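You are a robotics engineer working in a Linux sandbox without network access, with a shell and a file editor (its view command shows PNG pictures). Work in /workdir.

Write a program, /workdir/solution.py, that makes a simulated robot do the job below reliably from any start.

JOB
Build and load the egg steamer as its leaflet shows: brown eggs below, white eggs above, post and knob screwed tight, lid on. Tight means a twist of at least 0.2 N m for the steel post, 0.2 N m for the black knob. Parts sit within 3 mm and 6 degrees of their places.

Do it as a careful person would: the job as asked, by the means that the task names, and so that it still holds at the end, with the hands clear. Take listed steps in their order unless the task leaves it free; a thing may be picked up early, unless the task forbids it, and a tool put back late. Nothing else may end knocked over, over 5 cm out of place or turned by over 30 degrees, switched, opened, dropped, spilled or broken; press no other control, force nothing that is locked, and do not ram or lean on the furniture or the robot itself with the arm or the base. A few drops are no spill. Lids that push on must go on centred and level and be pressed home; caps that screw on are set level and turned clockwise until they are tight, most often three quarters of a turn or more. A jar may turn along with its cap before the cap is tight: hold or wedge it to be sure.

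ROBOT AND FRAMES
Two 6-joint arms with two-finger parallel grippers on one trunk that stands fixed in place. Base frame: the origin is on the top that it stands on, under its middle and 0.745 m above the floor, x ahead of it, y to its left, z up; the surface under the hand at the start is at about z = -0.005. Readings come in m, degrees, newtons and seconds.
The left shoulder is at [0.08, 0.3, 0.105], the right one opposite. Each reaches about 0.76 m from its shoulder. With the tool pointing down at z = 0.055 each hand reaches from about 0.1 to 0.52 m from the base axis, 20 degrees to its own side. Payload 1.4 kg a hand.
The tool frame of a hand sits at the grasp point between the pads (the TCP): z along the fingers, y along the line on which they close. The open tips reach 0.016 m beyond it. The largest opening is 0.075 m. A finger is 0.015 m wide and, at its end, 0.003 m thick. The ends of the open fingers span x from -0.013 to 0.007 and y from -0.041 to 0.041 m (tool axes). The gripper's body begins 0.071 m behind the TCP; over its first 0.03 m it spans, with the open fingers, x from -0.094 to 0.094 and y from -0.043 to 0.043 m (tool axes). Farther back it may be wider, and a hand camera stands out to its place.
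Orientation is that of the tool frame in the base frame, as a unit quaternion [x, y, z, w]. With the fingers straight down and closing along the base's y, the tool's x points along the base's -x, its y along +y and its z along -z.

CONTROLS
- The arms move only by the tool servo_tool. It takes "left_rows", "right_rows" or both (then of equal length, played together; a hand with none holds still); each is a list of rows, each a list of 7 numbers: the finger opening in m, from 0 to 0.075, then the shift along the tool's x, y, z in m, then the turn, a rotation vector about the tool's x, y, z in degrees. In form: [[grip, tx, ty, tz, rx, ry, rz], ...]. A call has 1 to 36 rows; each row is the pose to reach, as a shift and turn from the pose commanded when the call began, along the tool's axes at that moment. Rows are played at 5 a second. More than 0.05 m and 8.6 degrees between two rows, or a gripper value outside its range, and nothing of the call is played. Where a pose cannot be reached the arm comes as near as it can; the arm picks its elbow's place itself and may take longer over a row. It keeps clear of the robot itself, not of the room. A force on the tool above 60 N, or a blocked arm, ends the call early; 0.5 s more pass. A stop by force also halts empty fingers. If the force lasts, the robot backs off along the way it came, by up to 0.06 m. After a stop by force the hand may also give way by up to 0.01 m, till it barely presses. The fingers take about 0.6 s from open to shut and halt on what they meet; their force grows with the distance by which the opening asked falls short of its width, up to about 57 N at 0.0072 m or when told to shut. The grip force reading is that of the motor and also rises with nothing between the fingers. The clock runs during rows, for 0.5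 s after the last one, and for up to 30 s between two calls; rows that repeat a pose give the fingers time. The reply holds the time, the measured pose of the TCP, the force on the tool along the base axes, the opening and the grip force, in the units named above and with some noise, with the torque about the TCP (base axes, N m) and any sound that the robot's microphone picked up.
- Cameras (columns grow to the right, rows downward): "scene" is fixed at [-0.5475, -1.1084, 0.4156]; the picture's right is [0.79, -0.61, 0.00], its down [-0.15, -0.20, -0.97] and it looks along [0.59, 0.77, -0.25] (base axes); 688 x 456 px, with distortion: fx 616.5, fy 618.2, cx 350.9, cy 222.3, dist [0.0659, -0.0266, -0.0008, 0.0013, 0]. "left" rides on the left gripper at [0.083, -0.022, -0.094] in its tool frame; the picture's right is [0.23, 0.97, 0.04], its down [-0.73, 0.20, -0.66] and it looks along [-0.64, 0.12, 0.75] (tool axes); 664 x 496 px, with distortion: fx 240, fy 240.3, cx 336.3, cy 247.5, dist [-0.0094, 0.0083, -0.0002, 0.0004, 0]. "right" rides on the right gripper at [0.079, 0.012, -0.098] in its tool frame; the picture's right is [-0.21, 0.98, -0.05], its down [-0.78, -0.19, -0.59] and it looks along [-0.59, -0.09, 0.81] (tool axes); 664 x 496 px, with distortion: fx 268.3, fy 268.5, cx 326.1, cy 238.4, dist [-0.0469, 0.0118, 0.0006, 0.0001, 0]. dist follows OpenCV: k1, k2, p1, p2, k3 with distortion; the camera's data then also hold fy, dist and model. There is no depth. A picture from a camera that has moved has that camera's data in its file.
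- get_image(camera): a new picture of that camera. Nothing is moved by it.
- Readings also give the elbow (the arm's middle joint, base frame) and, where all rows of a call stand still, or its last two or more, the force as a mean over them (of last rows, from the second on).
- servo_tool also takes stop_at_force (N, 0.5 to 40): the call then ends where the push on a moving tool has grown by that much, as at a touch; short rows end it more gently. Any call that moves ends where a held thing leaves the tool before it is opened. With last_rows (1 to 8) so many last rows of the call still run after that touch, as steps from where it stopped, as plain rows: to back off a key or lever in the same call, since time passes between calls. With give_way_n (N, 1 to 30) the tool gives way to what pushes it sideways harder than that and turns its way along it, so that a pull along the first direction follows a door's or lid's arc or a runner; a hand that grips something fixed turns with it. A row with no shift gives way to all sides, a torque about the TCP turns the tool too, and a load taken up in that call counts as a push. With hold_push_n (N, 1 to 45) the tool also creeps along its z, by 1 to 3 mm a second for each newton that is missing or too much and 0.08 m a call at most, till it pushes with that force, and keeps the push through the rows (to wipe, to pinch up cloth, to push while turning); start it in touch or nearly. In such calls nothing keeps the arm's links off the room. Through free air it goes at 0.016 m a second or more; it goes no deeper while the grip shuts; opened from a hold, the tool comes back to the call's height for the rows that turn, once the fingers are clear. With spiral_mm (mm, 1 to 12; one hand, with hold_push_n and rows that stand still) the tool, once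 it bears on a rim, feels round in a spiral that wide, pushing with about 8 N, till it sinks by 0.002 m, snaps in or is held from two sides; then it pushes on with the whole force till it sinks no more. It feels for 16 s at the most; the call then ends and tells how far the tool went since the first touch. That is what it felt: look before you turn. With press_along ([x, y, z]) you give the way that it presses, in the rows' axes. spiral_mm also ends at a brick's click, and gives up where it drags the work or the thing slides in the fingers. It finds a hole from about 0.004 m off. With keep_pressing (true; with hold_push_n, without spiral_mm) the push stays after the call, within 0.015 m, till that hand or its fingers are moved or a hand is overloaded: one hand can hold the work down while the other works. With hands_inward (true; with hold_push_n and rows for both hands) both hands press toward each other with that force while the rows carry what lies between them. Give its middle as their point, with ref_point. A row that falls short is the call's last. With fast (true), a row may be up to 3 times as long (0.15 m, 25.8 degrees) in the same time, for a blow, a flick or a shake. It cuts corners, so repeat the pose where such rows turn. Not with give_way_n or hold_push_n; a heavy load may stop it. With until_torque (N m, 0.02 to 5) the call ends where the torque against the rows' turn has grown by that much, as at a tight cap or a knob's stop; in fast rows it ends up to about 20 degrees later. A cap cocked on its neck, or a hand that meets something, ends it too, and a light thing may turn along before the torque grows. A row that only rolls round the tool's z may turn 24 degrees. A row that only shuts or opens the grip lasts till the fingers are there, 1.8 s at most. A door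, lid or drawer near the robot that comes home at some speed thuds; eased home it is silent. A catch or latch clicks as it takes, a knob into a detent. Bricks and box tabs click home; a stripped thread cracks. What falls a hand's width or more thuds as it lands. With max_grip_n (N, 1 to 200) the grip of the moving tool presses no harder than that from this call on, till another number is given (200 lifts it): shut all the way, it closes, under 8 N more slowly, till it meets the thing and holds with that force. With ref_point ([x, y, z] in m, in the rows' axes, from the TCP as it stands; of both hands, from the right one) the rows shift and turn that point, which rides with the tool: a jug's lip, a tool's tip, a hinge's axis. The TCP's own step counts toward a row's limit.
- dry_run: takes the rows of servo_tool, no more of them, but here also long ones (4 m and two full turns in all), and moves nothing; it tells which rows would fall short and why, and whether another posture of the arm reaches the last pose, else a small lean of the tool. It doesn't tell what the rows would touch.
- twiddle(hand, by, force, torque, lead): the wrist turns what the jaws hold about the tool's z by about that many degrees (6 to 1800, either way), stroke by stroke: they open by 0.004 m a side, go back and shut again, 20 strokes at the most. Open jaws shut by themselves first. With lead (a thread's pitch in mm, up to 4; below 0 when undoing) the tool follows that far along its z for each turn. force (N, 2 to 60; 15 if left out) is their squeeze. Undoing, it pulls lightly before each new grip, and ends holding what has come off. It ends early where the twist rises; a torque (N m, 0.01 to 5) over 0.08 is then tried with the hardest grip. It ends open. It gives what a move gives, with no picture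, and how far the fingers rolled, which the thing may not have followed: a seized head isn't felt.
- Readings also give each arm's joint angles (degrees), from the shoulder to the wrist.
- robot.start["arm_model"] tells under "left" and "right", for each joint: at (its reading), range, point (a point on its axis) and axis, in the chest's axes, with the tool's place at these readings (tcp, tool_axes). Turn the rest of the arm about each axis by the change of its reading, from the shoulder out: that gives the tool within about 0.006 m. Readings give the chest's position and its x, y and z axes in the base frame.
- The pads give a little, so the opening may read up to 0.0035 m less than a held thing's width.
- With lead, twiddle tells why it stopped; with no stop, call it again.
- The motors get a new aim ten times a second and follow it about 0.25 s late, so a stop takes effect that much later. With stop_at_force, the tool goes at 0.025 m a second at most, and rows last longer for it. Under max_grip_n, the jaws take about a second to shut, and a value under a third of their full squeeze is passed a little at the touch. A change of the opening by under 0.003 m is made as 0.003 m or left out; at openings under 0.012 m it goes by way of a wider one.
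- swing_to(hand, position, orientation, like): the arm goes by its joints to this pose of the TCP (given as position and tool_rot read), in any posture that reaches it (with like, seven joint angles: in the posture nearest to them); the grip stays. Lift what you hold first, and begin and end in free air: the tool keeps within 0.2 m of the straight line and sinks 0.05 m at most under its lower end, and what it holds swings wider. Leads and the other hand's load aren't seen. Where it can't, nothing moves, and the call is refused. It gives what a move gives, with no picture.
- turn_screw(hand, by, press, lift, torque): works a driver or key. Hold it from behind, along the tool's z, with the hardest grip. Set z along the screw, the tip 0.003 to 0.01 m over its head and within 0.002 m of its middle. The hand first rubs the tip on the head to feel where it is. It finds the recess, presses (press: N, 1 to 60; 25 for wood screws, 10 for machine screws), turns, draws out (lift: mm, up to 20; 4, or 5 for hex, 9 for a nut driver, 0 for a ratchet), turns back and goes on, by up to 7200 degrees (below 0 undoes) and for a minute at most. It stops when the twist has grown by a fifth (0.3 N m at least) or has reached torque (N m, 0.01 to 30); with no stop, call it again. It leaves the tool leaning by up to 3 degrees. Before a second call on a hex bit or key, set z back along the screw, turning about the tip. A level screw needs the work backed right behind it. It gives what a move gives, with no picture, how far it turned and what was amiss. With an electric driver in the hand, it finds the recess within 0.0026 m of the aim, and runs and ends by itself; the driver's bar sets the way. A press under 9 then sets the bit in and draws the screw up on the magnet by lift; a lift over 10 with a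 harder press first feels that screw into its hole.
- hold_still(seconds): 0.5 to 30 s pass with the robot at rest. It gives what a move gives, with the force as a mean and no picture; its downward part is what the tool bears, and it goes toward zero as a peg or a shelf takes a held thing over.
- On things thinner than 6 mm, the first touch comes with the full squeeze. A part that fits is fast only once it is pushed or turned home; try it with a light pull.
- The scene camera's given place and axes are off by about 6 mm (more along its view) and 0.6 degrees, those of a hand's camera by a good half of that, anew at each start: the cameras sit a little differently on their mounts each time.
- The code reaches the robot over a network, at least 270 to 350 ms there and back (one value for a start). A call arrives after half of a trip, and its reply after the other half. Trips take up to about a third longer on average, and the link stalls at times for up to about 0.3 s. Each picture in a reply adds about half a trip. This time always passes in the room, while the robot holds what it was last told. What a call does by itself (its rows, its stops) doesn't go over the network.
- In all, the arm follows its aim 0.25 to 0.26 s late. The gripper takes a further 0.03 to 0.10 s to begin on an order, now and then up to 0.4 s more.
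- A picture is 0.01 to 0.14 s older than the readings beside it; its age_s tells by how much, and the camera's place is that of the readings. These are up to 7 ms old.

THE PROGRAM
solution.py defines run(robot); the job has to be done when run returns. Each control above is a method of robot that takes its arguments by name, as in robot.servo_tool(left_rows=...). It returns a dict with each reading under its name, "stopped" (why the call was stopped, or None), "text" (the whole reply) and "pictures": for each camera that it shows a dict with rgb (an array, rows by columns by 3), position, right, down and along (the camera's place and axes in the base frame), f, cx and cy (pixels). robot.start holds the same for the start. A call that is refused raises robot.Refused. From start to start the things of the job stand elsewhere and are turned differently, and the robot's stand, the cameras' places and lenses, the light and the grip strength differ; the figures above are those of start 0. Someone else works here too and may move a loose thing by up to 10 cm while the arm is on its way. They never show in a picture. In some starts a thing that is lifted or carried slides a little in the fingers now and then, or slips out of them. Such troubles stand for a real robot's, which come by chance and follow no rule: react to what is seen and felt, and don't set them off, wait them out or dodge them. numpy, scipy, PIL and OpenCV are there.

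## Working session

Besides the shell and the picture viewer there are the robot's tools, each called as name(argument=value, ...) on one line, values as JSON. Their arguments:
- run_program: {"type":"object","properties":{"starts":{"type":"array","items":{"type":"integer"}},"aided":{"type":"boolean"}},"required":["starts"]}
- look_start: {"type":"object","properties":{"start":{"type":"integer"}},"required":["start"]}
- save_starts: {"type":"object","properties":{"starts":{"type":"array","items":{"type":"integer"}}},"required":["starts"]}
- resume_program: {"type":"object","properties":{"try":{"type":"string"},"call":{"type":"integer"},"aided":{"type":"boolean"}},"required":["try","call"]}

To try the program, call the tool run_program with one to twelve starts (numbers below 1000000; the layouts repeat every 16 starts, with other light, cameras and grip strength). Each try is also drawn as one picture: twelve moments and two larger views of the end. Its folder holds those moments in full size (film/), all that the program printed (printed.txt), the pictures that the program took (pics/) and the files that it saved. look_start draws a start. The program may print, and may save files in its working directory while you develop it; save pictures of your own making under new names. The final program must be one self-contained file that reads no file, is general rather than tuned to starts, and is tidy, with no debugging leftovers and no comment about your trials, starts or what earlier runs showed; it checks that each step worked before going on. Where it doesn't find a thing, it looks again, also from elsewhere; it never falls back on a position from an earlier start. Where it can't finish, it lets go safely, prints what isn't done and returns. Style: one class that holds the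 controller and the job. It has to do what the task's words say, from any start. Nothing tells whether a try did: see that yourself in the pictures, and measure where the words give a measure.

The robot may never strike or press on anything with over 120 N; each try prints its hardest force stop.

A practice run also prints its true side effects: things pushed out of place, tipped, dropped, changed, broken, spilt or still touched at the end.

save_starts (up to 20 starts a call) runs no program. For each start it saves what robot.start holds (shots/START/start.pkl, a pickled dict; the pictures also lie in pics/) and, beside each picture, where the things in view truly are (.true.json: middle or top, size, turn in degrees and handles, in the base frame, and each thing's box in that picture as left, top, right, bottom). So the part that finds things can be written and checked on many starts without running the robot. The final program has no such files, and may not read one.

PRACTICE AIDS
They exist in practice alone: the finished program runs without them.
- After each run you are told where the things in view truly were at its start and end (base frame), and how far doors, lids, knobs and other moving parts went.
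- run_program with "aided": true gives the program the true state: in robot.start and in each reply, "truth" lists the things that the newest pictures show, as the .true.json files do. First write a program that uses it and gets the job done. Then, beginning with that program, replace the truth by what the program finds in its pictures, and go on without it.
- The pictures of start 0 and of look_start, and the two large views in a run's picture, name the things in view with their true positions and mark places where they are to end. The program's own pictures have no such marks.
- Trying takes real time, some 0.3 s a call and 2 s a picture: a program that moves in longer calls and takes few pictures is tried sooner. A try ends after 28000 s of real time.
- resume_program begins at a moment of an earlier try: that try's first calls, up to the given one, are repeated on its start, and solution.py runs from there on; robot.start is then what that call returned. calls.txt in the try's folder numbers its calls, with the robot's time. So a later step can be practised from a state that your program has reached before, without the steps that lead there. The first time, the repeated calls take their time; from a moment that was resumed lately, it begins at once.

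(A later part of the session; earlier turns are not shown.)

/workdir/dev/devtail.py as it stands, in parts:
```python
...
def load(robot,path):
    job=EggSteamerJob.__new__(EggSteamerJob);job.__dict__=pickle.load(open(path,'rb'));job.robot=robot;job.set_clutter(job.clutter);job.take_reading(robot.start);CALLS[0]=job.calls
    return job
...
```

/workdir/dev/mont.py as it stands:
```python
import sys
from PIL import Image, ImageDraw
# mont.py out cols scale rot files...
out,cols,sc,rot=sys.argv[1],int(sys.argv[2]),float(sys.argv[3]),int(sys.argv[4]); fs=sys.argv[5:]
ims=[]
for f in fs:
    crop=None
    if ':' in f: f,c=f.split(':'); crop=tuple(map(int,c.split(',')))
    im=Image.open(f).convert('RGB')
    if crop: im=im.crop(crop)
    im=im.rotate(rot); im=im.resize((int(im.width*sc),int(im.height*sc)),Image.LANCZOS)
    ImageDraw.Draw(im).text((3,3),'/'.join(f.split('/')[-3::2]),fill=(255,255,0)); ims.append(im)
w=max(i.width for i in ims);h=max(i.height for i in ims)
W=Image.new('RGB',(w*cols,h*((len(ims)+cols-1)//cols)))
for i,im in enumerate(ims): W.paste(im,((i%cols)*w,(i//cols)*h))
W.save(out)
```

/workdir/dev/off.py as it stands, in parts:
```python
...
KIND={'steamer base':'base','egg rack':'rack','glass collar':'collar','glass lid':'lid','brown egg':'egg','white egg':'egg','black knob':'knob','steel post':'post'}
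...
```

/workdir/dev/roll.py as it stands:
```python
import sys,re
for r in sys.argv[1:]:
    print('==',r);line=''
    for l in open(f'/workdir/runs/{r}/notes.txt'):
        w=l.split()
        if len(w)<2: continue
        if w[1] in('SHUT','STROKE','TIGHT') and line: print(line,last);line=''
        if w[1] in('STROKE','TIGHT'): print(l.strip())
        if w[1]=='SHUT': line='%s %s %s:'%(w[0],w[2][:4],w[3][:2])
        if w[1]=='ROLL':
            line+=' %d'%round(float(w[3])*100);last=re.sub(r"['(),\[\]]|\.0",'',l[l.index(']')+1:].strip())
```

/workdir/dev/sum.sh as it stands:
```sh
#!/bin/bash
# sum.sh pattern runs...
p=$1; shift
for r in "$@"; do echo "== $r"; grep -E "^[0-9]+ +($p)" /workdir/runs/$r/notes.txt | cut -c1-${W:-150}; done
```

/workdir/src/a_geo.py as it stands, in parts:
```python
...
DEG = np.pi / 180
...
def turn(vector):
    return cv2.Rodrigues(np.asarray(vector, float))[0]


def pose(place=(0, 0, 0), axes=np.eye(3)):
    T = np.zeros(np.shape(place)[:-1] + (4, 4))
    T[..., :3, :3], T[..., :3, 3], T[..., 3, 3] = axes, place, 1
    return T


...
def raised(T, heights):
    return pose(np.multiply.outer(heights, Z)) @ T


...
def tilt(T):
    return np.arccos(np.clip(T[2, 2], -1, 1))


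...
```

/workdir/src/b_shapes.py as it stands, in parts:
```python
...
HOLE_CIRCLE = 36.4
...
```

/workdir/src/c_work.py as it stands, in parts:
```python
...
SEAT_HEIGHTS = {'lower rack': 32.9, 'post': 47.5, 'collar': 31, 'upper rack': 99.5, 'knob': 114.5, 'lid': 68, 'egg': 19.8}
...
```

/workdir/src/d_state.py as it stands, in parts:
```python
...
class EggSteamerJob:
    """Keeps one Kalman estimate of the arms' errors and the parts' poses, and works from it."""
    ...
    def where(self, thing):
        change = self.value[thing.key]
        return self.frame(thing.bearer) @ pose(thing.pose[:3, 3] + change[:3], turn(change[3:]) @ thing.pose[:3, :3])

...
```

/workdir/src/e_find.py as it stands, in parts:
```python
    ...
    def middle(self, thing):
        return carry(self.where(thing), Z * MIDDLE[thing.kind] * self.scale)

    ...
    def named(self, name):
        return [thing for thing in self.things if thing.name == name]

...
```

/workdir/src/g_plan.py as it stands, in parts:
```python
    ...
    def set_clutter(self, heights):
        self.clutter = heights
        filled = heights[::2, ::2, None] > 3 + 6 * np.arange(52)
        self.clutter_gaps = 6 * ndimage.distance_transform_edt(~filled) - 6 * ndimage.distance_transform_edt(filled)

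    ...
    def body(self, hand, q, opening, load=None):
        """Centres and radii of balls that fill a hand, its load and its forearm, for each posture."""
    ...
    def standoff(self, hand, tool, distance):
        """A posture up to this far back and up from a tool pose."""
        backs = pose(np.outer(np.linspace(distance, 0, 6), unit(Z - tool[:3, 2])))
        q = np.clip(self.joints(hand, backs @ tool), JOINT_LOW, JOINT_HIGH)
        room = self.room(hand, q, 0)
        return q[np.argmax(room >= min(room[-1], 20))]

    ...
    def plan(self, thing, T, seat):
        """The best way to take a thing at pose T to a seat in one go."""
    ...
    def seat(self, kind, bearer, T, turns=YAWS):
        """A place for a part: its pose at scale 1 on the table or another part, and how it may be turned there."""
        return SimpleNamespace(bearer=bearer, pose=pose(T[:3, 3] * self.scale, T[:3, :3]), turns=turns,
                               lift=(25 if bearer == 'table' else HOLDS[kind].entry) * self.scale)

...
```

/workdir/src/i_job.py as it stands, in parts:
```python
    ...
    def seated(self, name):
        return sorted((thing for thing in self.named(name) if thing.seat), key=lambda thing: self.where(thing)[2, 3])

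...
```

run_program(starts=[1,7,0,8], aided=true)

```text
start 1: the program ran to its end; ended at 697 s after 321 calls; force stops 0; side effects: steamer brown egg is still touched; picture: runs/017_start1/film.png
truly, at the start (base frame, m): steamer base middle [0.244, -0.176, 0.028], turned 5.0 degrees; egg rack middle [0.298, -0.374, 0.004], turned -89.0 degrees; glass collar middle [0.492, -0.154, 0.038], turned 82.0 degrees; egg rack middle [0.454, 0.02, 0.004], turned -90.0 degrees; glass lid middle [0.473, -0.389, 0.039], turned 89.0 degrees; brown egg middle [0.104, 0.091, 0.026], turned -149.0 degrees; brown egg middle [0.131, -0.06, 0.026], turned 70.0 degrees; brown egg middle [0.158, 0.013, 0.026], turned 176.0 degrees; white egg middle [0.488, 0.156, 0.026], turned 115.0 degrees; white egg middle [0.373, 0.252, 0.026], turned 48.0 degrees; white egg middle [0.181, 0.118, 0.026], turned -113.0 degrees; steel post middle [0.242, -0.528, 0.006], turned 135.0 degrees; black knob middle [0.39, -0.527, 0.01], turned 54.0 degrees; egg holder middle [0.292, 0.077, 0.005], turned -88.0 degrees; egg steamer leaflet middle [0.685, -0.158, 0.126], turned -88.0 degrees; purple topping pot middle [0.341, -0.643, 0.021], turned 118.0 degrees
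truly, at the end (base frame, m): steamer base middle [0.244, -0.176, 0.028], turned 5.0 degrees; egg rack middle [0.245, -0.177, 0.04], turned -57.0 degrees; glass collar middle [0.492, -0.154, 0.038], turned 82.0 degrees; egg rack middle [0.454, 0.02, 0.004], turned -90.0 degrees; glass lid middle [0.473, -0.389, 0.039], turned 89.0 degrees; brown egg middle [0.203, -0.197, 0.117], turned 92.0 degrees; brown egg middle [0.281, -0.195, 0.054], turned 16.0 degrees; brown egg middle [0.243, -0.136, 0.054], turned 179.0 degrees; white egg middle [0.488, 0.156, 0.026], turned 115.0 degrees; white egg middle [0.373, 0.252, 0.026], turned 48.0 degrees; white egg middle [0.181, 0.118, 0.026], turned -113.0 degrees; steel post middle [0.244, -0.176, 0.091], turned -123.0 degrees; black knob middle [0.39, -0.527, 0.01], turned 54.0 degrees; yellow topping pot middle [0.231, -0.613, 0.021], turned 81.0 degrees; egg holder middle [0.292, 0.077, 0.005], turned -88.0 degrees; purple topping pot middle [0.341, -0.643, 0.021], turned 118.0 degrees
RuntimeError: the left arm was stopped: left hand out of reach, approached as far as the arm can

start 7: the program ran to its end; ended at 1519 s after 697 calls; force stops 0; side effects: the hand isn't clear of steamer white egg; picture: runs/017_start7/film.png
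truly, at the start (base frame, m): steamer base middle [0.302, 0.025, 0.026], turned -68.0 degrees; egg rack middle [0.227, -0.244, 0.005], turned -88.0 degrees; glass collar middle [0.478, -0.044, 0.035], turned -73.0 degrees; egg rack middle [0.391, 0.25, 0.005], turned -78.0 degrees; glass lid middle [0.472, -0.238, 0.036], turned 95.0 degrees; brown egg middle [0.169, -0.008, 0.024], turned -80.0 degrees; brown egg middle [0.307, 0.38, 0.024], turned -73.0 degrees; brown egg middle [0.1, 0.001, 0.024], turned -144.0 degrees; white egg middle [0.142, 0.388, 0.024], turned -133.0 degrees; white egg middle [0.488, 0.307, 0.024], turned 115.0 degrees; white egg middle [0.478, 0.07, 0.024], turned 73.0 degrees; steel post middle [0.207, -0.113, 0.007], turned -38.0 degrees; black knob middle [0.377, -0.403, 0.01], turned -154.0 degrees; yellow topping pot middle [0.365, -0.461, 0.023], turned 114.0 degrees; egg holder middle [0.233, 0.236, 0.006], turned 106.0 degrees; purple topping pot middle [0.492, -0.458, 0.023], turned 151.0 degrees
truly, at the end (base frame, m): steamer base middle [0.302, 0.025, 0.026], turned -69.0 degrees; egg rack middle [0.302, 0.026, 0.102], turned -149.0 degrees; glass collar middle [0.302, 0.026, 0.065], turned -104.0 degrees; egg rack middle [0.302, 0.025, 0.037], turned -129.0 degrees; glass lid middle [0.472, -0.238, 0.036], turned 95.0 degrees; brown egg middle [0.274, 0.048, 0.049], turned -39.0 degrees; white egg middle [0.142, 0.388, 0.024], turned -133.0 degrees; white egg middle [0.285, -0.005, 0.114], turned 39.0 degrees; white egg middle [0.338, 0.027, 0.114], turned 115.0 degrees; black knob middle [0.302, 0.025, 0.121], turned 92.0 degrees; egg holder middle [0.233, 0.236, 0.006], turned 106.0 degrees; red topping pot middle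 [0.323, -0.541, 0.023], turned 157.0 degrees; yellow topping pot middle [0.365, -0.461, 0.023], turned 114.0 degrees; green topping pot middle [0.387, -0.648, 0.023], turned 84.0 degrees; blue topping pot middle [0.456, -0.584, 0.023], turned 111.0 degrees; purple topping pot middle [0.492, -0.458, 0.023], turned 151.0 degrees
RuntimeError: the left arm was stopped: left hand out of reach, approached as far as the arm can

start 0: the program ran to its end; ended at 1928 s after 860 calls; force stops 0; side effects: none; picture: runs/017_start0/film.png
truly, at the start (base frame, m): steamer base middle [0.257, -0.12, 0.024], turned -97.0 degrees; egg rack middle [-0.031, -0.42, 0.003], turned 178.0 degrees; glass collar middle [0.385, -0.366, 0.033], turned 71.0 degrees; egg rack middle [0.489, 0.176, 0.003], turned 0.0 degrees; glass lid middle [0.412, -0.139, 0.034], turned -102.0 degrees; brown egg middle [0.289, 0.192, 0.029], turned -137.0 degrees; brown egg middle [0.132, -0.06, 0.022], turned -162.0 degrees; brown egg middle [0.354, 0.253, 0.022], turned 16.0 degrees; white egg middle [0.43, 0.058, 0.022], turned -68.0 degrees; white egg middle [0.135, 0.083, 0.022], turned 117.0 degrees; white egg middle [0.476, -0.052, 0.022], turned 20.0 degrees; steel post middle [0.336, -0.491, 0.005], turned 71.0 degrees; black knob middle [0.251, -0.423, 0.008], turned -108.0 degrees; egg holder middle [0.309, 0.12, 0.004], turned -102.0 degrees; egg steamer leaflet middle [0.637, -0.219, 0.126], turned -102.0 degrees; yellow topping pot middle [0.16, -0.565, 0.02], turned 71.0 degrees
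truly, at the end (base frame, m): steamer base middle [0.261, -0.113, 0.024], turned -116.0 degrees; egg rack middle [0.261, -0.113, 0.035], turned -119.0 degrees; glass collar middle [0.261, -0.113, 0.064], turned 113.0 degrees; egg rack middle [0.261, -0.113, 0.102], turned -14.0 degrees; glass lid middle [0.261, -0.112, 0.134], turned -111.0 degrees; brown egg middle [0.29, -0.094, 0.047], turned -171.0 degrees; brown egg middle [0.261, -0.149, 0.048], turned 15.0 degrees; white egg middle [0.235, -0.088, 0.114], turned -64.0 degrees; white egg middle [0.296, -0.103, 0.114], turned 33.0 degrees; white egg middle [0.253, -0.148, 0.114], turned 54.0 degrees; black knob middle [0.261, -0.113, 0.122], turned -16.0 degrees; yellow topping pot middle [0.16, -0.565, 0.02], turned 71.0 degrees; purple topping pot middle [0.15, -0.635, 0.02], turned 113.0 degrees; red topping pot middle [0.076, -0.626, 0.02], turned 129.0 degrees; bamboo turntable middle [0.316, -0.667, 0.012], turned -140.0 degrees; green topping pot middle [0.041, -0.716, 0.02], turned 125.0 degrees

start 8: the program ran to its end; ended at 594 s after 292 calls; force stops 0; side effects: none; picture: runs/017_start8/film.png
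truly, at the start (base frame, m): steamer base middle [0.234, -0.109, 0.028], turned -11.0 degrees; egg rack middle [0.211, -0.343, 0.007], turned -93.0 degrees; glass collar middle [0.413, -0.12, 0.037], turned 97.0 degrees; egg rack middle [0.505, 0.151, 0.007], turned -86.0 degrees; glass lid middle [0.37, -0.345, 0.038], turned -122.0 degrees; brown egg middle [0.291, 0.303, 0.026], turned -98.0 degrees; brown egg middle [0.082, 0.076, 0.026], turned 3.0 degrees; brown egg middle [0.265, 0.401, 0.02], turned -103.0 degrees; white egg middle [0.462, 0.028, 0.026], turned -114.0 degrees; white egg middle [0.353, -0.031, 0.02], turned -155.0 degrees; white egg middle [0.13, 0.187, 0.026], turned 11.0 degrees; steel post middle [0.264, -0.486, 0.008], turned -37.0 degrees; black knob middle [0.091, -0.485, 0.011], turned -176.0 degrees; egg holder middle [0.309, 0.136, 0.007], turned -108.0 degrees; egg steamer leaflet middle [0.638, -0.183, 0.142], turned -101.0 degrees; purple topping pot middle [0.21, -0.587, 0.024], turned 103.0 degrees
truly, at the end (base frame, m): steamer base middle [0.233, -0.107, 0.028], turned -18.0 degrees; egg rack middle [0.233, -0.107, 0.039], turned -18.0 degrees; glass collar middle [0.413, -0.12, 0.037], turned 97.0 degrees; egg rack middle [0.505, 0.151, 0.007], turned -86.0 degrees; glass lid middle [0.37, -0.345, 0.038], turned -122.0 degrees; brown egg middle [0.269, -0.099, 0.052], turned -156.0 degrees; brown egg middle [0.082, 0.076, 0.026], turned 3.0 degrees; brown egg middle [0.265, 0.401, 0.02], turned -103.0 degrees; white egg middle [0.462, 0.028, 0.026], turned -114.0 degrees; white egg middle [0.353, -0.031, 0.02], turned -155.0 degrees; white egg middle [0.13, 0.187, 0.026], turned 11.0 degrees; steel post middle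 [0.233, -0.107, 0.085], turned 118.0 degrees; black knob middle [0.091, -0.485, 0.011], turned -176.0 degrees; purple topping pot middle [0.21, -0.587, 0.024], turned 103.0 degrees; yellow topping pot middle [0.096, -0.549, 0.024], turned 46.0 degrees; red topping pot middle [0.071, -0.623, 0.024], turned 61.0 degrees
RuntimeError: the left arm was stopped: stopped in row 6 (left hand): the arm was blocked (forearm on something outside); the commanded pose is now the measured one
```

```bash
cd /workdir; dev/sum.sh 'PICK|PECKS|SEAT|ONSTUD|RELOC|TROUBLE|rethink brown|rethink white' 017_start{0,1,7,8}; python3 dev/roll.py 017_start{0,7} | grep -B3 -E 'TIGHT|STROKE'
```

```text
== 017_start0
41 PICK egg rack right 0.06 lean 8.00 
69 PECKS egg rack 2
73 SEAT egg rack True [-0.7   0.08 -0.01] 0.03
74 PICK steel post right 0.98 lean 60.00 
76 RELOCATE steel post [ 331.68 -490.65    5.76] 0
134 PICK steel post right 0.92 lean 60.00 
153 PECKS steel post 1
154 ONSTUD [ 0.55 -0.06  3.87]
157 SEAT steel post True [0.02 0.02 4.59] 0.04
329 PICK brown egg right 0.05 lean 8.00 
335 rethink brown egg [0.95 0.81 0.81 0.81 0.79 0.81 0.34]
358 SEAT brown egg True [0.53 0.15 0.65] 4.37
359 PICK brown egg left 0.17 lean 16.00 
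364 rethink brown egg [0.8  0.73 0.71 0.87 0.88 0.89 0.73]
364 PICK brown egg left 0.24 lean 24.00 
369 rethink brown egg [0.94 0.35 0.61 0.62 0.61 0.67 0.56]
392 SEAT brown egg True [0.36 0.13 0.05] 1.94
393 RELOCATE brown egg [352.08 253.5   20.91] 0
399 TROUBLE neither hand can take the brown egg
403 PICK brown egg left 2.00 lean 16.00 
408 rethink brown egg [0.89 0.28 0.57 0.74 0.74 0.73 0.73]
430 SEAT brown egg True [ 0.37 -0.33 -0.65] 0.54
444 PICK glass collar right 0.32 lean 24.00 
470 PECKS glass collar 1
473 SEAT glass collar True [0.34 0.19 1.82] 0.02
474 PICK egg rack left 0.47 lean 40.00 
499 PECKS egg rack 1
503 SEAT egg rack True [-1.09 -0.75  1.15] 0.18
504 PICK black knob right 0.15 lean 16.00 
530 PECKS black knob 1
531 ONSTUD [ 0.38 -0.08  5.04]
534 SEAT black knob True [ 0.02 -0.04  5.49] 0.05
689 TROUBLE the black knob turns without getting tight
735 PICK white egg right 0.14 lean 16.00 
742 rethink white egg [0.92 0.34 0.76 0.76 0.76 0.77 0.77]
762 SEAT white egg True [-0.3  -0.29  0.12] 0.77
763 PICK white egg left 0.17 lean 24.00 
768 rethink white egg [0.66 0.52 0.22 0.37 0.58 0.58 0.58]
789 SEAT white egg True [-0.45  0.45  0.6 ] 0.87
790 PICK white egg right 0.25 lean 16.00 
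796 rethink white egg [0.93 0.77 0.77 0.77 0.77 0.41 0.66]
814 SEAT white egg True [-1.09 -0.31  1.39] 1.25
828 PICK glass lid right 0.39 lean 32.00 
855 PECKS glass lid 2
858 SEAT glass lid True [-0.3   0.08  1.37] 0.17
== 017_start1
41 PICK egg rack right 0.05 lean 8.00 
60 PECKS egg rack 1
64 SEAT egg rack True [-0.69 -0.46  0.34] 0.07
65 PICK steel post right 0.38 lean 60.00 
90 PECKS steel post 1
91 ONSTUD [0.42 1.01 2.34]
94 SEAT steel post True [0.02 0.06 4.15] 0.06
230 PICK brown egg right 0.05 lean 8.00 
236 rethink brown egg [0.96 0.8  0.77 0.56 0.8  0.44 0.47]
258 SEAT brown egg True [-0.1   0.23  0.37] 0.72
259 PICK brown egg right 0.06 lean 8.00 
263 rethink brown egg [0.96 0.8  0.78 0.8  0.8  0.81 0.45]
284 SEAT brown egg True [0.04 0.15 0.26] 0.75
285 PICK brown egg right 0.64 lean 40.00 
289 RELOCATE brown egg [105.26  90.23  26.47] 0
302 PICK brown egg left 8.54 lean 50.00 
306 rethink brown egg [0.63 0.34 0.94 0.94 0.94 0.94 0.94]
318 TROUBLE the left arm was stopped: left hand out of reach, approached as far as the arm can
319 TROUBLE the left arm has no free way
321 TROUBLE the left arm was stopped: left hand out of reach, approached as far as the arm can
== 017_start7
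41 PICK egg rack left 0.07 lean 8.00 
62 PECKS egg rack 1
66 SEAT egg rack True [-0.09 -0.02 -0.22] 0.08
67 PICK steel post right 0.29 lean 64.00 
90 PECKS steel post 2
91 ONSTUD [-0.38  0.43  1.88]
94 SEAT steel post True [-0.06 -0.01  2.69] 0.02
211 PICK brown egg left 0.07 lean 16.00 
216 rethink brown egg [0.94 0.8  0.35 0.84 0.83 0.83 0.83]
239 SEAT brown egg True [0.59 0.21 0.46] 0.75
240 PICK brown egg left 0.08 lean 8.00 
244 rethink brown egg [0.96 0.64 0.64 0.81 0.81 0.81 0.49]
265 SEAT brown egg True [ 0.11 -0.49  0.5 ] 0.79
266 PICK brown egg left 0.17 lean 16.00 
270 rethink brown egg [0.95 0.8  0.76 0.8  0.96 0.96 0.5 ]
270 RELOCATE brown egg [100.24   3.11  22.76] 0
282 TROUBLE neither hand can take the brown egg
286 PICK brown egg left 0.15 lean 16.00 
291 rethink brown egg [0.95 0.7  0.69 0.66 0.95 0.6  0.59]
312 SEAT brown egg True [ 0.09 -0.02  0.01] 1.06
327 PICK glass collar left 0.32 lean 32.00 
355 PECKS glass collar 1
358 SEAT glass collar True [-0.02  0.13  1.49] 0.10
359 PICK egg rack right 0.20 lean 24.00 
383 PECKS egg rack 2
387 SEAT egg rack True [-0.4   0.05  0.41] 0.09
388 PICK black knob right 0.19 lean 24.00 
411 PECKS black knob 5
412 ONSTUD [-0.61  0.55  5.28]
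415 SEAT black knob True [-0.05 -0.06  5.22] 0.02
614 PICK white egg left 0.19 lean 24.00 
618 rethink white egg [0.83 0.7  0.7  0.18 0.74 0.74 0.74]
640 SEAT white egg True [-0.31  0.16  0.46] 0.71
641 PICK white egg left 0.24 lean 24.00 
645 rethink white egg [0.91 0.78 0.78 0.36 0.82 0.83 0.83]
667 SEAT white egg True [-0.08  0.06  0.12] 0.83
668 PICK white egg left 0.42 lean 8.00 
673 rethink white egg [0.96 0.39 0.81 0.8  0.81 0.81 0.8 ]
675 TROUBLE the left arm was stopped: left hand out of reach, approached as far as the arm can
679 PICK white egg left 0.44 lean 8.00 
684 rethink white egg [0.96 0.56 0.64 0.81 0.81 0.81 0.66]
686 TROUBLE the left arm was stopped: left hand out of reach, approached as far as the arm can
690 PICK white egg left 0.42 lean 8.00 
695 rethink white egg [0.96 0.34 0.81 0.81 0.81 0.81 0.81]
697 TROUBLE the left arm was stopped: left hand out of reach, approached as far as the arm can
== 017_start8
41 PICK egg rack right 0.04 lean 8.00 
62 PECKS egg rack 1
66 SEAT egg rack True [ 0.39 -0.49  0.1 ] 0.13
67 PICK steel post right 2.96 lean 64.00 
100 PECKS steel post 8
101 ONSTUD [1.24 0.56 3.  ]
104 SEAT steel post True [-0.03  0.01  3.16] 0.07
252 PICK brown egg right 0.15 lean 16.00 
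257 rethink brown egg [0.95 0.69 0.95 0.51 0.7  0.7  0.69]
257 PICK brown egg left 0.24 lean 8.00 
263 rethink brown egg [0.96 0.72 0.5  0.82 0.82 0.82 0.77]
283 SEAT brown egg True [-0.22  0.1  -0.62] 1.71
284 PICK brown egg left 5.84 lean 58.00 
286 TROUBLE the left arm was stopped: left hand out of reach, approached as far as the arm can
289 TROUBLE the left arm was stopped: stopped in row 6 (left hand): the arm was blocked (forearm on something outside); the commanded pose is now the 
292 TROUBLE the left arm was stopped: stopped in row 6 (left hand): the arm was blocked (forearm on something outside); the commanded pose is now the 
== 017_start0
158 STROKE right 168.00 0.00
--
258 16.0 57: 1 5 0 3 4 -3 0 3 rel 103 z 44 base 257 -119 -98
273 15.7 56: 0 -4 -2 2 5 4 1 -3 rel 297 z 43 base 257 -119 -98
285 16.0 56: 6 0 3 1 13 22 15 21 21 24 32 17 17 15 22 26 21 17 rel 184 z 43 base 259 -119 -103
305 STROKE right 168.00 8.00
316 21.6 56: 37 31 rel 183 z 43 base 259 -118 -108
320 TIGHT steel post 0.31
535 STROKE right 168.00 0.00
--
655 21.6 56: 9 1 5 2 4 5 0 1 rel 240 z 111 base 260 -118 -108
668 21.8 57: 3 2 1 0 5 2 1 0 rel 73 z 110 base 260 -118 -108
680 21.6 56: 4 3 4 6 8 3 2 2 rel 264 z 110 base 260 -118 -108
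693 STROKE right 168.00 0.00
705 21.6 56: -1 3 2 -1 6 7 21 23 25 21 24 28 rel 109 z 109 base 260 -118 -108
721 21.8 56: 21 30 34 31 rel 100 z 109 base 261 -113 -116
727 TIGHT black knob 0.31
== 017_start7
95 STROKE left 168.00 8.00
--
167 15.5 55: 6 7 8 4 5 6 2 1 rel 50 z 45 base 302 26 -68
179 15.5 55: 4 3 2 4 3 5 3 4 rel 243 z 45 base 302 26 -68
191 15.5 54: 3 5 5 6 1 22 34 25 30 35 rel 113 z 44 base 302 26 -69
203 TIGHT steel post 0.34
416 STROKE left 120.00 16.00
--
571 21.2 54: 3 3 2 4 2 2 rel 11 z 109 base 302 25 -69
582 20.9 55: 0 2 0 5 3 -3 rel 252 z 109 base 302 25 -69
592 21.2 55: 4 10 8 14 12 16 18 25 28 29 37 47 rel 161 z 109 base 302 25 -69
606 TIGHT black knob 0.37
```

View /workdir/runs/017_start0/film.png

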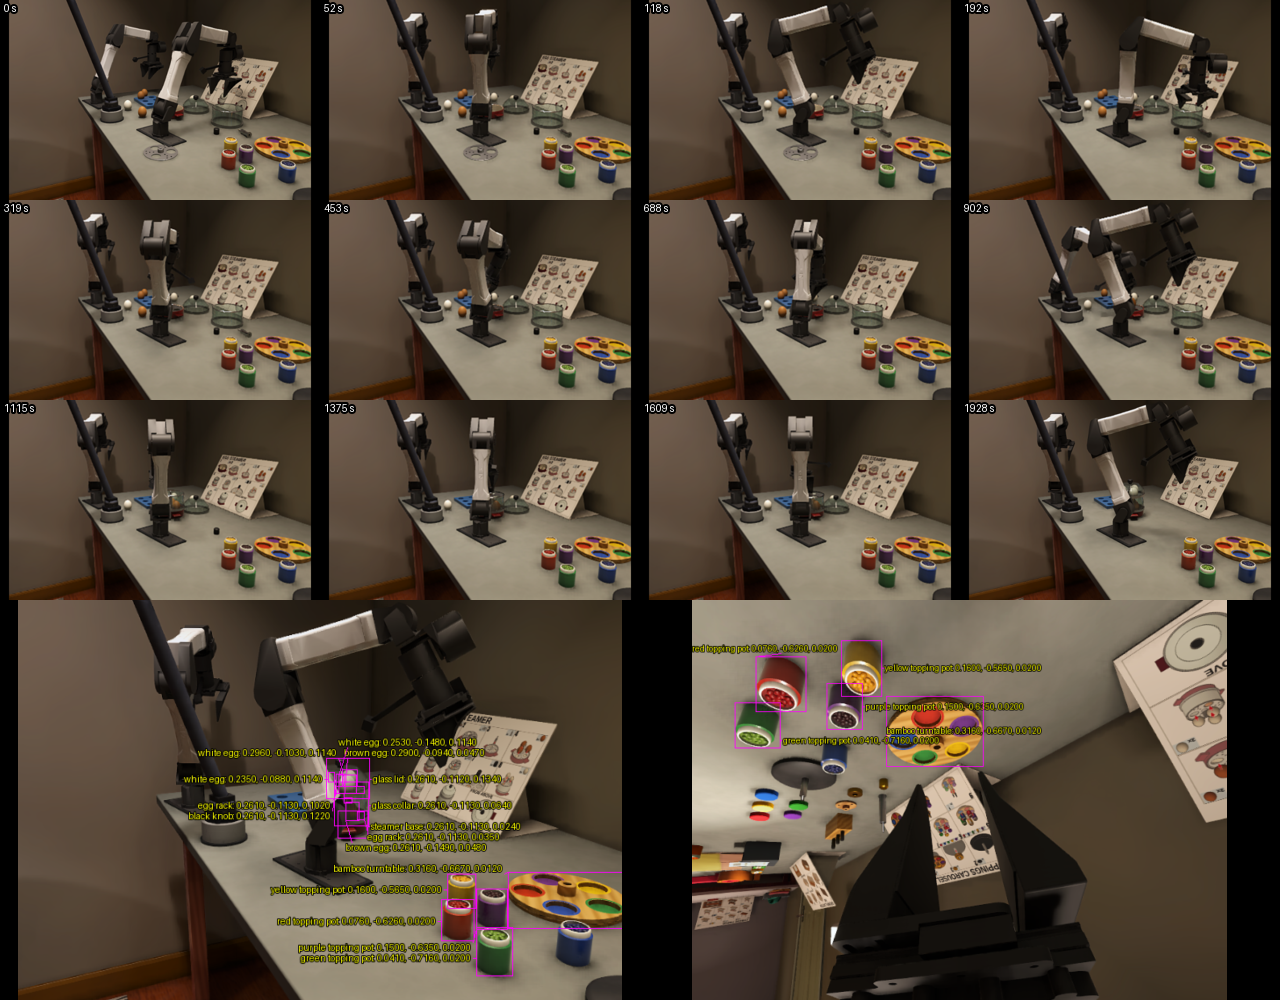

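```bash
cd /workdir && sed -n '/^668 PICK/,/^675 TROUBLE/p' runs/017_start7/notes.txt | grep -v ' sight' | cut -c1-330; grep -E '^ *(669|671|673|674|675)\b' runs/017_start7/calls.txt | cut -c1-400;  sed -n '/^284 PICK/,/^289 TROUBLE/p' runs/017_start8/notes.txt | grep -v ' sight' | cut -c1-430; sed -n '/^285 PICK/,/^289 REL/p' runs/017_start1/notes.txt | cut -c1-200;  sed -n '/^74 PICK/,/^134 PICK/p' runs/017_start0/notes.txt | grep -v path| cut -c1-200
```

```text
668 PICK white egg left 0.42 lean 8.00 
668 path 0 1383.92 True True
671 look left [True]
671   est white egg [142.06 389.1   24.44] z0 24.4 tilt 1.8 true ([142.0, 388.0, 24.0], 0, -133.0, [-2.0, 50.0])
671 path 0 182.77 True True
673 look left [True]
673   est white egg [142.26 389.04  24.62] z0 24.6 tilt 1.3 true ([142.0, 388.0, 24.0], 0, -133.0, [-2.0, 50.0])
673 rethink white egg [0.96 0.39 0.81 0.8  0.81 0.81 0.8 ]
674 EXTRA servo_tool {'left hand out of reach, approached as far as the arm can': "row 4 (row 4: the arm would meet the robot's body; short by 0.003 m and 0.0 degrees)"}
675 TROUBLE the left arm was stopped: left hand out of reach, approached as far as the arm can
669 1467.3 s servo_tool
671 1473.0 s get_image
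673 1476.1 s get_image
674 1478.6 s servo_tool
675 1479.7 s swing_to
284 PICK brown egg left 5.84 lean 58.00 
284 path 0 1585.27 True True
285 EXTRA servo_tool {'left hand out of reach, approached as far as the arm can': 'row 32 (row 32: joint 4 at its end (1 is at the shoulder); short by 0.004 m and 1.0 degrees)'}
286 TROUBLE the left arm was stopped: left hand out of reach, approached as far as the arm can
287 path 0 132.84 True True
288 EXTRA servo_tool {'stopped': 'stopped in row 6 (left hand): the arm was blocked (forearm on something outside); the commanded pose is now the measured one', 'hardest press of base, trunk or arm so far': '48 N', 'stops so far': 1, 'stopped in row 6 (left hand)': 'the arm was blocked (forearm on something outside); the commanded pose is now the measured one'}
289 EXTRA swing_to {'hardest press of base, trunk or arm so far': '48 N', 'stops so far': 1}
289 TROUBLE the left arm was stopped: stopped in row 6 (left hand): the arm was blocked (forearm on something outside); the commanded pose is now the measured one
285 PICK brown egg right 0.64 lean 40.00 
285 path 0 522.50 True True
287  sight brown egg 0.30 0.98 1.00 0.24
287  sight white egg 0.30 0.95 1.00 1.15
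287 look right [True, True]
287   est brown egg [105.25  90.25  26.49] z0 26.5 tilt 0.9 true ([104.0, 91.0, 26.0], 0, -149.0, [-4.0, 55.0])
287   est white egg [182.32 117.48  26.43] z0 26.4 tilt 1.6 true ([181.0, 118.0, 26.0], 0, -113.0, [-4.0, 55.0])
287 path 0 178.69 True True
289  sight brown egg 0.30 0.07 1.00 0.48
289  sight brown egg 2.50 0.12 1.00 0.26
289  sight brown egg 8 0.17 1.00 0.84
289  sight white egg 0.30 0.95 1.00 0.82
289 look right [False, True]
289   est brown egg [105.26  90.23  26.47] z0 26.5 tilt 0.9 true ([103.0, 4.0, 19.0], 89, 179.0, [-13.0, 51.0])
289   est white egg [182.33 117.4   26.36] z0 26.4 tilt 1.6 true ([181.0, 118.0, 26.0], 0, -113.0, [-4.0, 55.0])
289 RELOCATE brown egg [105.26  90.23  26.47] 0
74 PICK steel post right 0.98 lean 60.00 
76  sight steel post 0.30 0.26 0.85 3.08
76  sight steel post 2.50 0.28 0.84 1.35
76  sight steel post 8 0.22 0.85 0.34
76  sight glass collar 0.30 0.92 0.26 3.40
76  sight black knob 0.30 0.88 0.86 0.50
76 look right [False, True, True]
76   est steel post [ 331.68 -490.65    5.76] z0 7.9 tilt 93.5 true ([336.0, -491.0, 5.0], 93, 71.0, [-9.0, 18.0])
76   est glass collar [ 385.18 -366.04   34.32] z0 -3.4 tilt 0.0 true ([385.0, -366.0, 33.0], 0, 71.0, [-5.0, 71.0])
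76   est black knob [ 251.97 -422.66    8.49] z0 -3.4 tilt 0.0 true ([251.0, -423.0, 8.0], 0, -108.0, [-5.0, 20.0])
76 RELOCATE steel post [ 331.68 -490.65    5.76] 0
82 steel post 0.48[ 333 -491]L 0.42[ 462 -383]L 0.28[ 519 -401] 0.27[ 141 -596] 0.27[ 174 -563] 0.25[ 399 -650]L 0.24[ 165 -629] 0.19[ 405 -437]L
86 steel post 0.33[ 658 -414]L 0.31[ 667 -462]L 0.28[ 637 -480]L 0.23[ 730 -300] 0.20[ 691 -288] 0.20[ 601 -294]L 0.17[ 622 -273] 0.14[ 742 -492]
91 steel post 0.38[598 -34]L 0.30[580 -67]L 0.28[ 649 -145] 0.27[ 601 -205] 0.27[655 -49]L 0.24[706 -34]L 0.22[ 598 -109] 0.20[739 -58]
95 steel post 0.39[676 -25]L 0.33[550 233]L 0.32[658  -1]L 0.28[727   8]L 0.21[637 -10] 0.18[667 -40] 0.16[748  -7]
99 steel post 0.30[532 406]L 0.28[562 454]L 0.28[649 439]L 0.22[703 391]L 0.21[706 379] 0.19[739 397]
102 CREEP [ 0.24  0.24 -0.38] [ 0.04 -0.26 -0.09]
104 steel post 0.35[  89 -336]L 0.28[ 158 -552] 0.26[  86 -360] 0.25[ 149 -591] 0.21[ 152 -585]L 0.19[ 176 -603]L 0.19[ 146 -564]L 0.19[  65 -621]
113 steel post 0.31[  92 -232]L 0.30[  38 -301] 0.29[  29 -280] 0.28[  71 -307] 0.27[  62 -232]L 0.26[ 302 -184]L 0.23[ 149 -340] 0.17[  65 -199]L
123 steel post 0.35[ 14 332]L 0.35[ 95 284]L 0.31[ 29 326] 0.29[ 98 227]L 0.28[ 29 305] 0.26[ 44 -10] 0.17[ 59 194]L 0.17[ 83 215]
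129 steel post 0.33[ 80 262] 0.33[308 457]L 0.31[ 95 373]L 0.29[ 77 262]L 0.27[ 32 310] 0.26[ 17 250] 0.24[248 472]L 0.16[188 565]
134 steel post 0.65[ 336 -492]L 0.28[ 345 -297] 0.26[ 399 -252] 0.24[ 150 -558] 0.22[ 528 -345]L 0.21[ 471 -384] 0.20[ 504 -384]L 0.06[ 315 -606]L
134 PICK steel post right 0.92 lean 60.00 
```

```bash
cd /workdir && ls runs/017_start0/ov | head -20 | tr '\n' ' '; ls runs/017_start8/film; python3 dev/mont.py dev/m.png 3 1 0 runs/017_start0/ov/076.jpg:400,500,950,990 runs/017_start0/ov/136.jpg:400,500,950,990 runs/017_start0/ov/138.jpg:400,450,950,940 runs/017_start8/film/11*.png runs/017_start1/ov/289.jpg:300,200,950,700 runs/017_start1/film/11*.png
```

```text
043.jpg 045.jpg 048.jpg 052.jpg 055.jpg 062.jpg 073.jpg 076.jpg 136.jpg 138.jpg 141.jpg 145.jpg 147.jpg 151.jpg 157.jpg 161.jpg 307.jpg 333.jpg 335.jpg 338.jpg 00_0s.png
01_22s.png
02_53s.png
03_72s.png
04_131s.png
05_166s.png
06_210s.png
07_267s.png
08_336s.png
09_399s.png
10_502s.png
11_594s.png
```

View /workdir/dev/m.png

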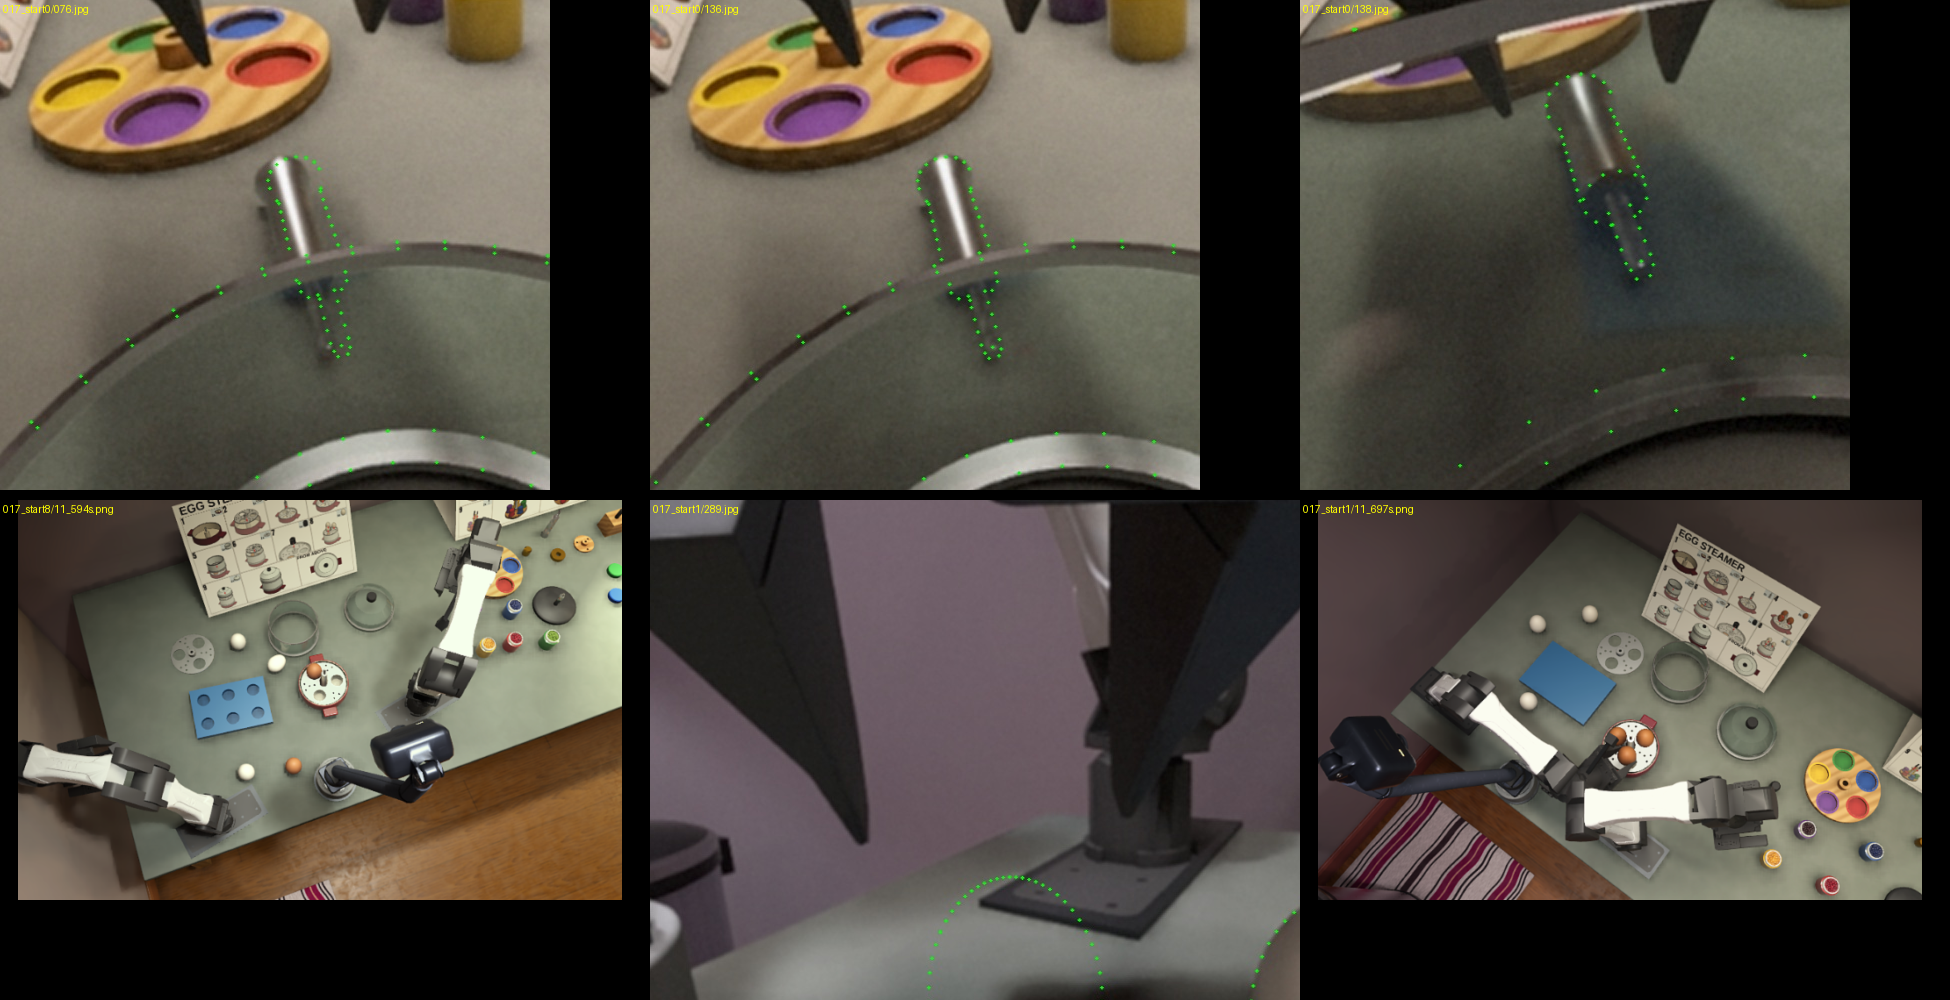

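```bash
cd /workdir/dev && export OMP_NUM_THREADS=1 OPENBLAS_NUM_THREADS=1; python3 - <<'E'
from off import *
import json
for s in range(16):
    T=[]
    for f in glob.glob(f'/workdir/shots/*/pics/*.true.json'):
        if int(f.split('/')[3])%16==s: T+=json.load(open(f))['things']
    P=[o['centre'][1] for o in T if 'pot' in o['name']];K=[o['centre'][1] for o in T if o['name'] in KIND];L=[o['yaw'] for o in T if 'leaflet' in o['name']]
    print(s,P and (min(P),max(P)),K and (min(K),max(K)),L[:1])
j=EggSteamerJob.__new__(EggSteamerJob);j.__dict__=pickle.load(open(sorted(glob.glob('/workdir/runs/017_start8/job_*'))[-1],'rb'));j.set_clutter(j.clutter)
rack=j.seated('egg rack')[-1]
holes = [pose(HOLE_CIRCLE * turn(Z * third)[:, 0] + Z * SEAT_HEIGHTS['egg']) for third in np.arange(3) * 120 * DEG]
for t in j.named('brown egg'):
  if not t.seat:
    for h in holes:
        p=j.plan(t,j.where(t),j.seat('egg',rack,h))
        if p.cost<99:
            q=j.standoff(p.hand,raised(j.where(t)@p.grasp,48),70);P,r=j.body(p.hand,q[None],60)
            print(j.middle(t),tilt(j.where(t))/DEG,p.cost,q/DEG,(P[0]+r[:,None])[(P[0,:,1]+r).argmax()])
E
sed -n '/^252 PICK/,/^257 PICK/p' ../runs/017_start8/notes.txt | cut -c1-170; for s in 0 7; do grep LEAN ../runs/017_start$s/notes.txt | sed -E 's/\(\[[^]]*\], /true /; s/, .*//' | paste - - - ; done
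```

```text
0 (-0.565, -0.565) (-0.492, 0.253) [-102.0]
1 (-0.643, -0.643) (-0.528, 0.252) [-88.0]
2 (-0.434, -0.342) (-0.237, 0.533) []
3 (-0.563, -0.511) (-0.467, 0.311) []
4 (-0.601, -0.518) (-0.376, 0.347) []
5 (-0.595, -0.557) (-0.438, 0.289) []
6 (-0.561, -0.56) (-0.394, 0.329) []
7 (-0.461, -0.458) (-0.403, 0.388) []
8 (-0.587, -0.587) (-0.486, 0.401) [-101.0]
9 (-0.444, -0.444) (-0.259, 0.509) [-90.0]
10 [] [] []
11 (-0.279, -0.226) (-0.148, 0.646) []
12 [] (-0.606, 0.226) [-96.0]
13 [] (-0.588, 0.164) [-96.0]
14 (-0.303, -0.217) (-0.186, 0.562) []
15 (-0.494, -0.396) (-0.325, 0.375) []
[263.57 400.92  18.35] 87.47594998324183 10.471243257235994 [ 52.49  22.04  90.1   88.    25.64 -15.37] [332.63 643.69 266.03]
[263.57 400.92  18.35] 87.47594998324183 5.843552584037695 [ 51.77  16.37  93.69  88.    24.29 -18.43] [323.82 624.67 284.34]
[263.57 400.92  18.35] 87.47594998324183 11.144882745793709 [ 51.77  16.37  93.69  88.    24.29 -18.43] [323.82 624.67 284.34]
252 PICK brown egg right 0.15 lean 16.00 
252 path 2 1054.48 True True
255  sight brown egg 0.30 0.97 1.00 1.80
255  sight white egg 0.30 1.00 1.00 2.77
255 look right [True, True]
255   est brown egg [82.18 73.11 25.78] z0 25.8 tilt 2.8 true ([82.0, 76.0, 26.0], 0, 3.0, [-1.0, 53.0])
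255   est white egg [129.6  184.61  25.64] z0 25.6 tilt 1.3 true ([130.0, 187.0, 26.0], 0, 11.0, [-1.0, 53.0])
255 path 0 174.34 True True
257  sight brown egg 0.30 1.00 1.00 1.27
257  sight white egg 0.30 0.87 1.00 0.72
257  sight white egg 2.50 0.87 1.00 0.73
257  sight white egg 8 0.90 1.00 0.36
257 look right [True, True]
257   est brown egg [82.   73.18 25.64] z0 25.6 tilt 2.2 true ([82.0, 76.0, 26.0], 0, 3.0, [-1.0, 53.0])
257   est white egg [129.62 184.74  25.68] z0 25.7 tilt 0.9 true ([130.0, 187.0, 26.0], 0, 11.0, [-1.0, 53.0])
257 rethink brown egg [0.95 0.69 0.95 0.51 0.7  0.7  0.69]
257 PICK brown egg left 0.24 lean 8.00 
443 LEAN [0.62 6.34] 6.39 true 7	443 LEAN [-0.47 -1.1 ] 1.20 true 1	443 LEAN [-0.04  1.9 ] 1.90 true 1
443 LEAN [0.54 6.42] 6.45 true 7	443 LEAN [-1.05 -0.65] 1.24 true 1	443 LEAN [0.12 0.15] 0.19 true 1
443 LEAN [0.47 6.56] 6.59 true 7	443 LEAN [-0.19 -1.09] 1.11 true 1	443 LEAN [0.37 0.11] 0.38 true 1
443 LEAN [0.21 6.79] 6.81 true 7	443 LEAN [-0.16 -1.09] 1.11 true 1	443 LEAN [0.21 0.28] 0.35 true 1
827 LEAN [-1.83 -1.8 ] 2.57 true 2	827 LEAN [ 0.32 -2.01] 2.03 true 2	827 LEAN [-2.22  1.51] 2.69 true 3
827 LEAN [0.8  1.25] 1.49 true 2	827 LEAN [ 1.5  -0.56] 1.60 true 2	827 LEAN [0.53 2.55] 2.60 true 3
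827 LEAN [0.54 1.5 ] 1.60 true 2	827 LEAN [ 1.41 -0.28] 1.44 true 2	827 LEAN [0.58 2.73] 2.79 true 3
827 LEAN [1.   1.18] 1.55 true 2	827 LEAN [ 1.43 -0.32] 1.47 true 2	827 LEAN [1.16 2.6 ] 2.85 true 3
326 LEAN [-3.46  4.33] 5.55 true 1	326 LEAN [-2.37  1.24] 2.68 true 1	326 LEAN [-2.01  1.68] 2.62 true 1
326 LEAN [ 0.34 -0.4 ] 0.52 true 1	326 LEAN [-2.37  1.21] 2.66 true 1	326 LEAN [-1.62 -0.76] 1.79 true 1
326 LEAN [ 0.49 -0.38] 0.62 true 1	326 LEAN [-0.55 -0.15] 0.57 true 1	326 LEAN [-0.21 -1.03] 1.05 true 1
326 LEAN [ 0.54 -0.42] 0.69 true 1	326 LEAN [-0.87  0.39] 0.96 true 1	326 LEAN [-0.2  -1.03] 1.05 true 1
```

```bash
cd /workdir && python3 dev/mont.py dev/m.png 4 0.75 0 /tmp/007_start8.png /tmp/009_start1.png /tmp/009_start12.png /tmp/009_start13.png runs/009_start12/film/11*.png runs/009_start13/film/11*.png runs/009_start5/film/11*.png runs/009_start10/film/11*.png
```

```text
(no output)
```

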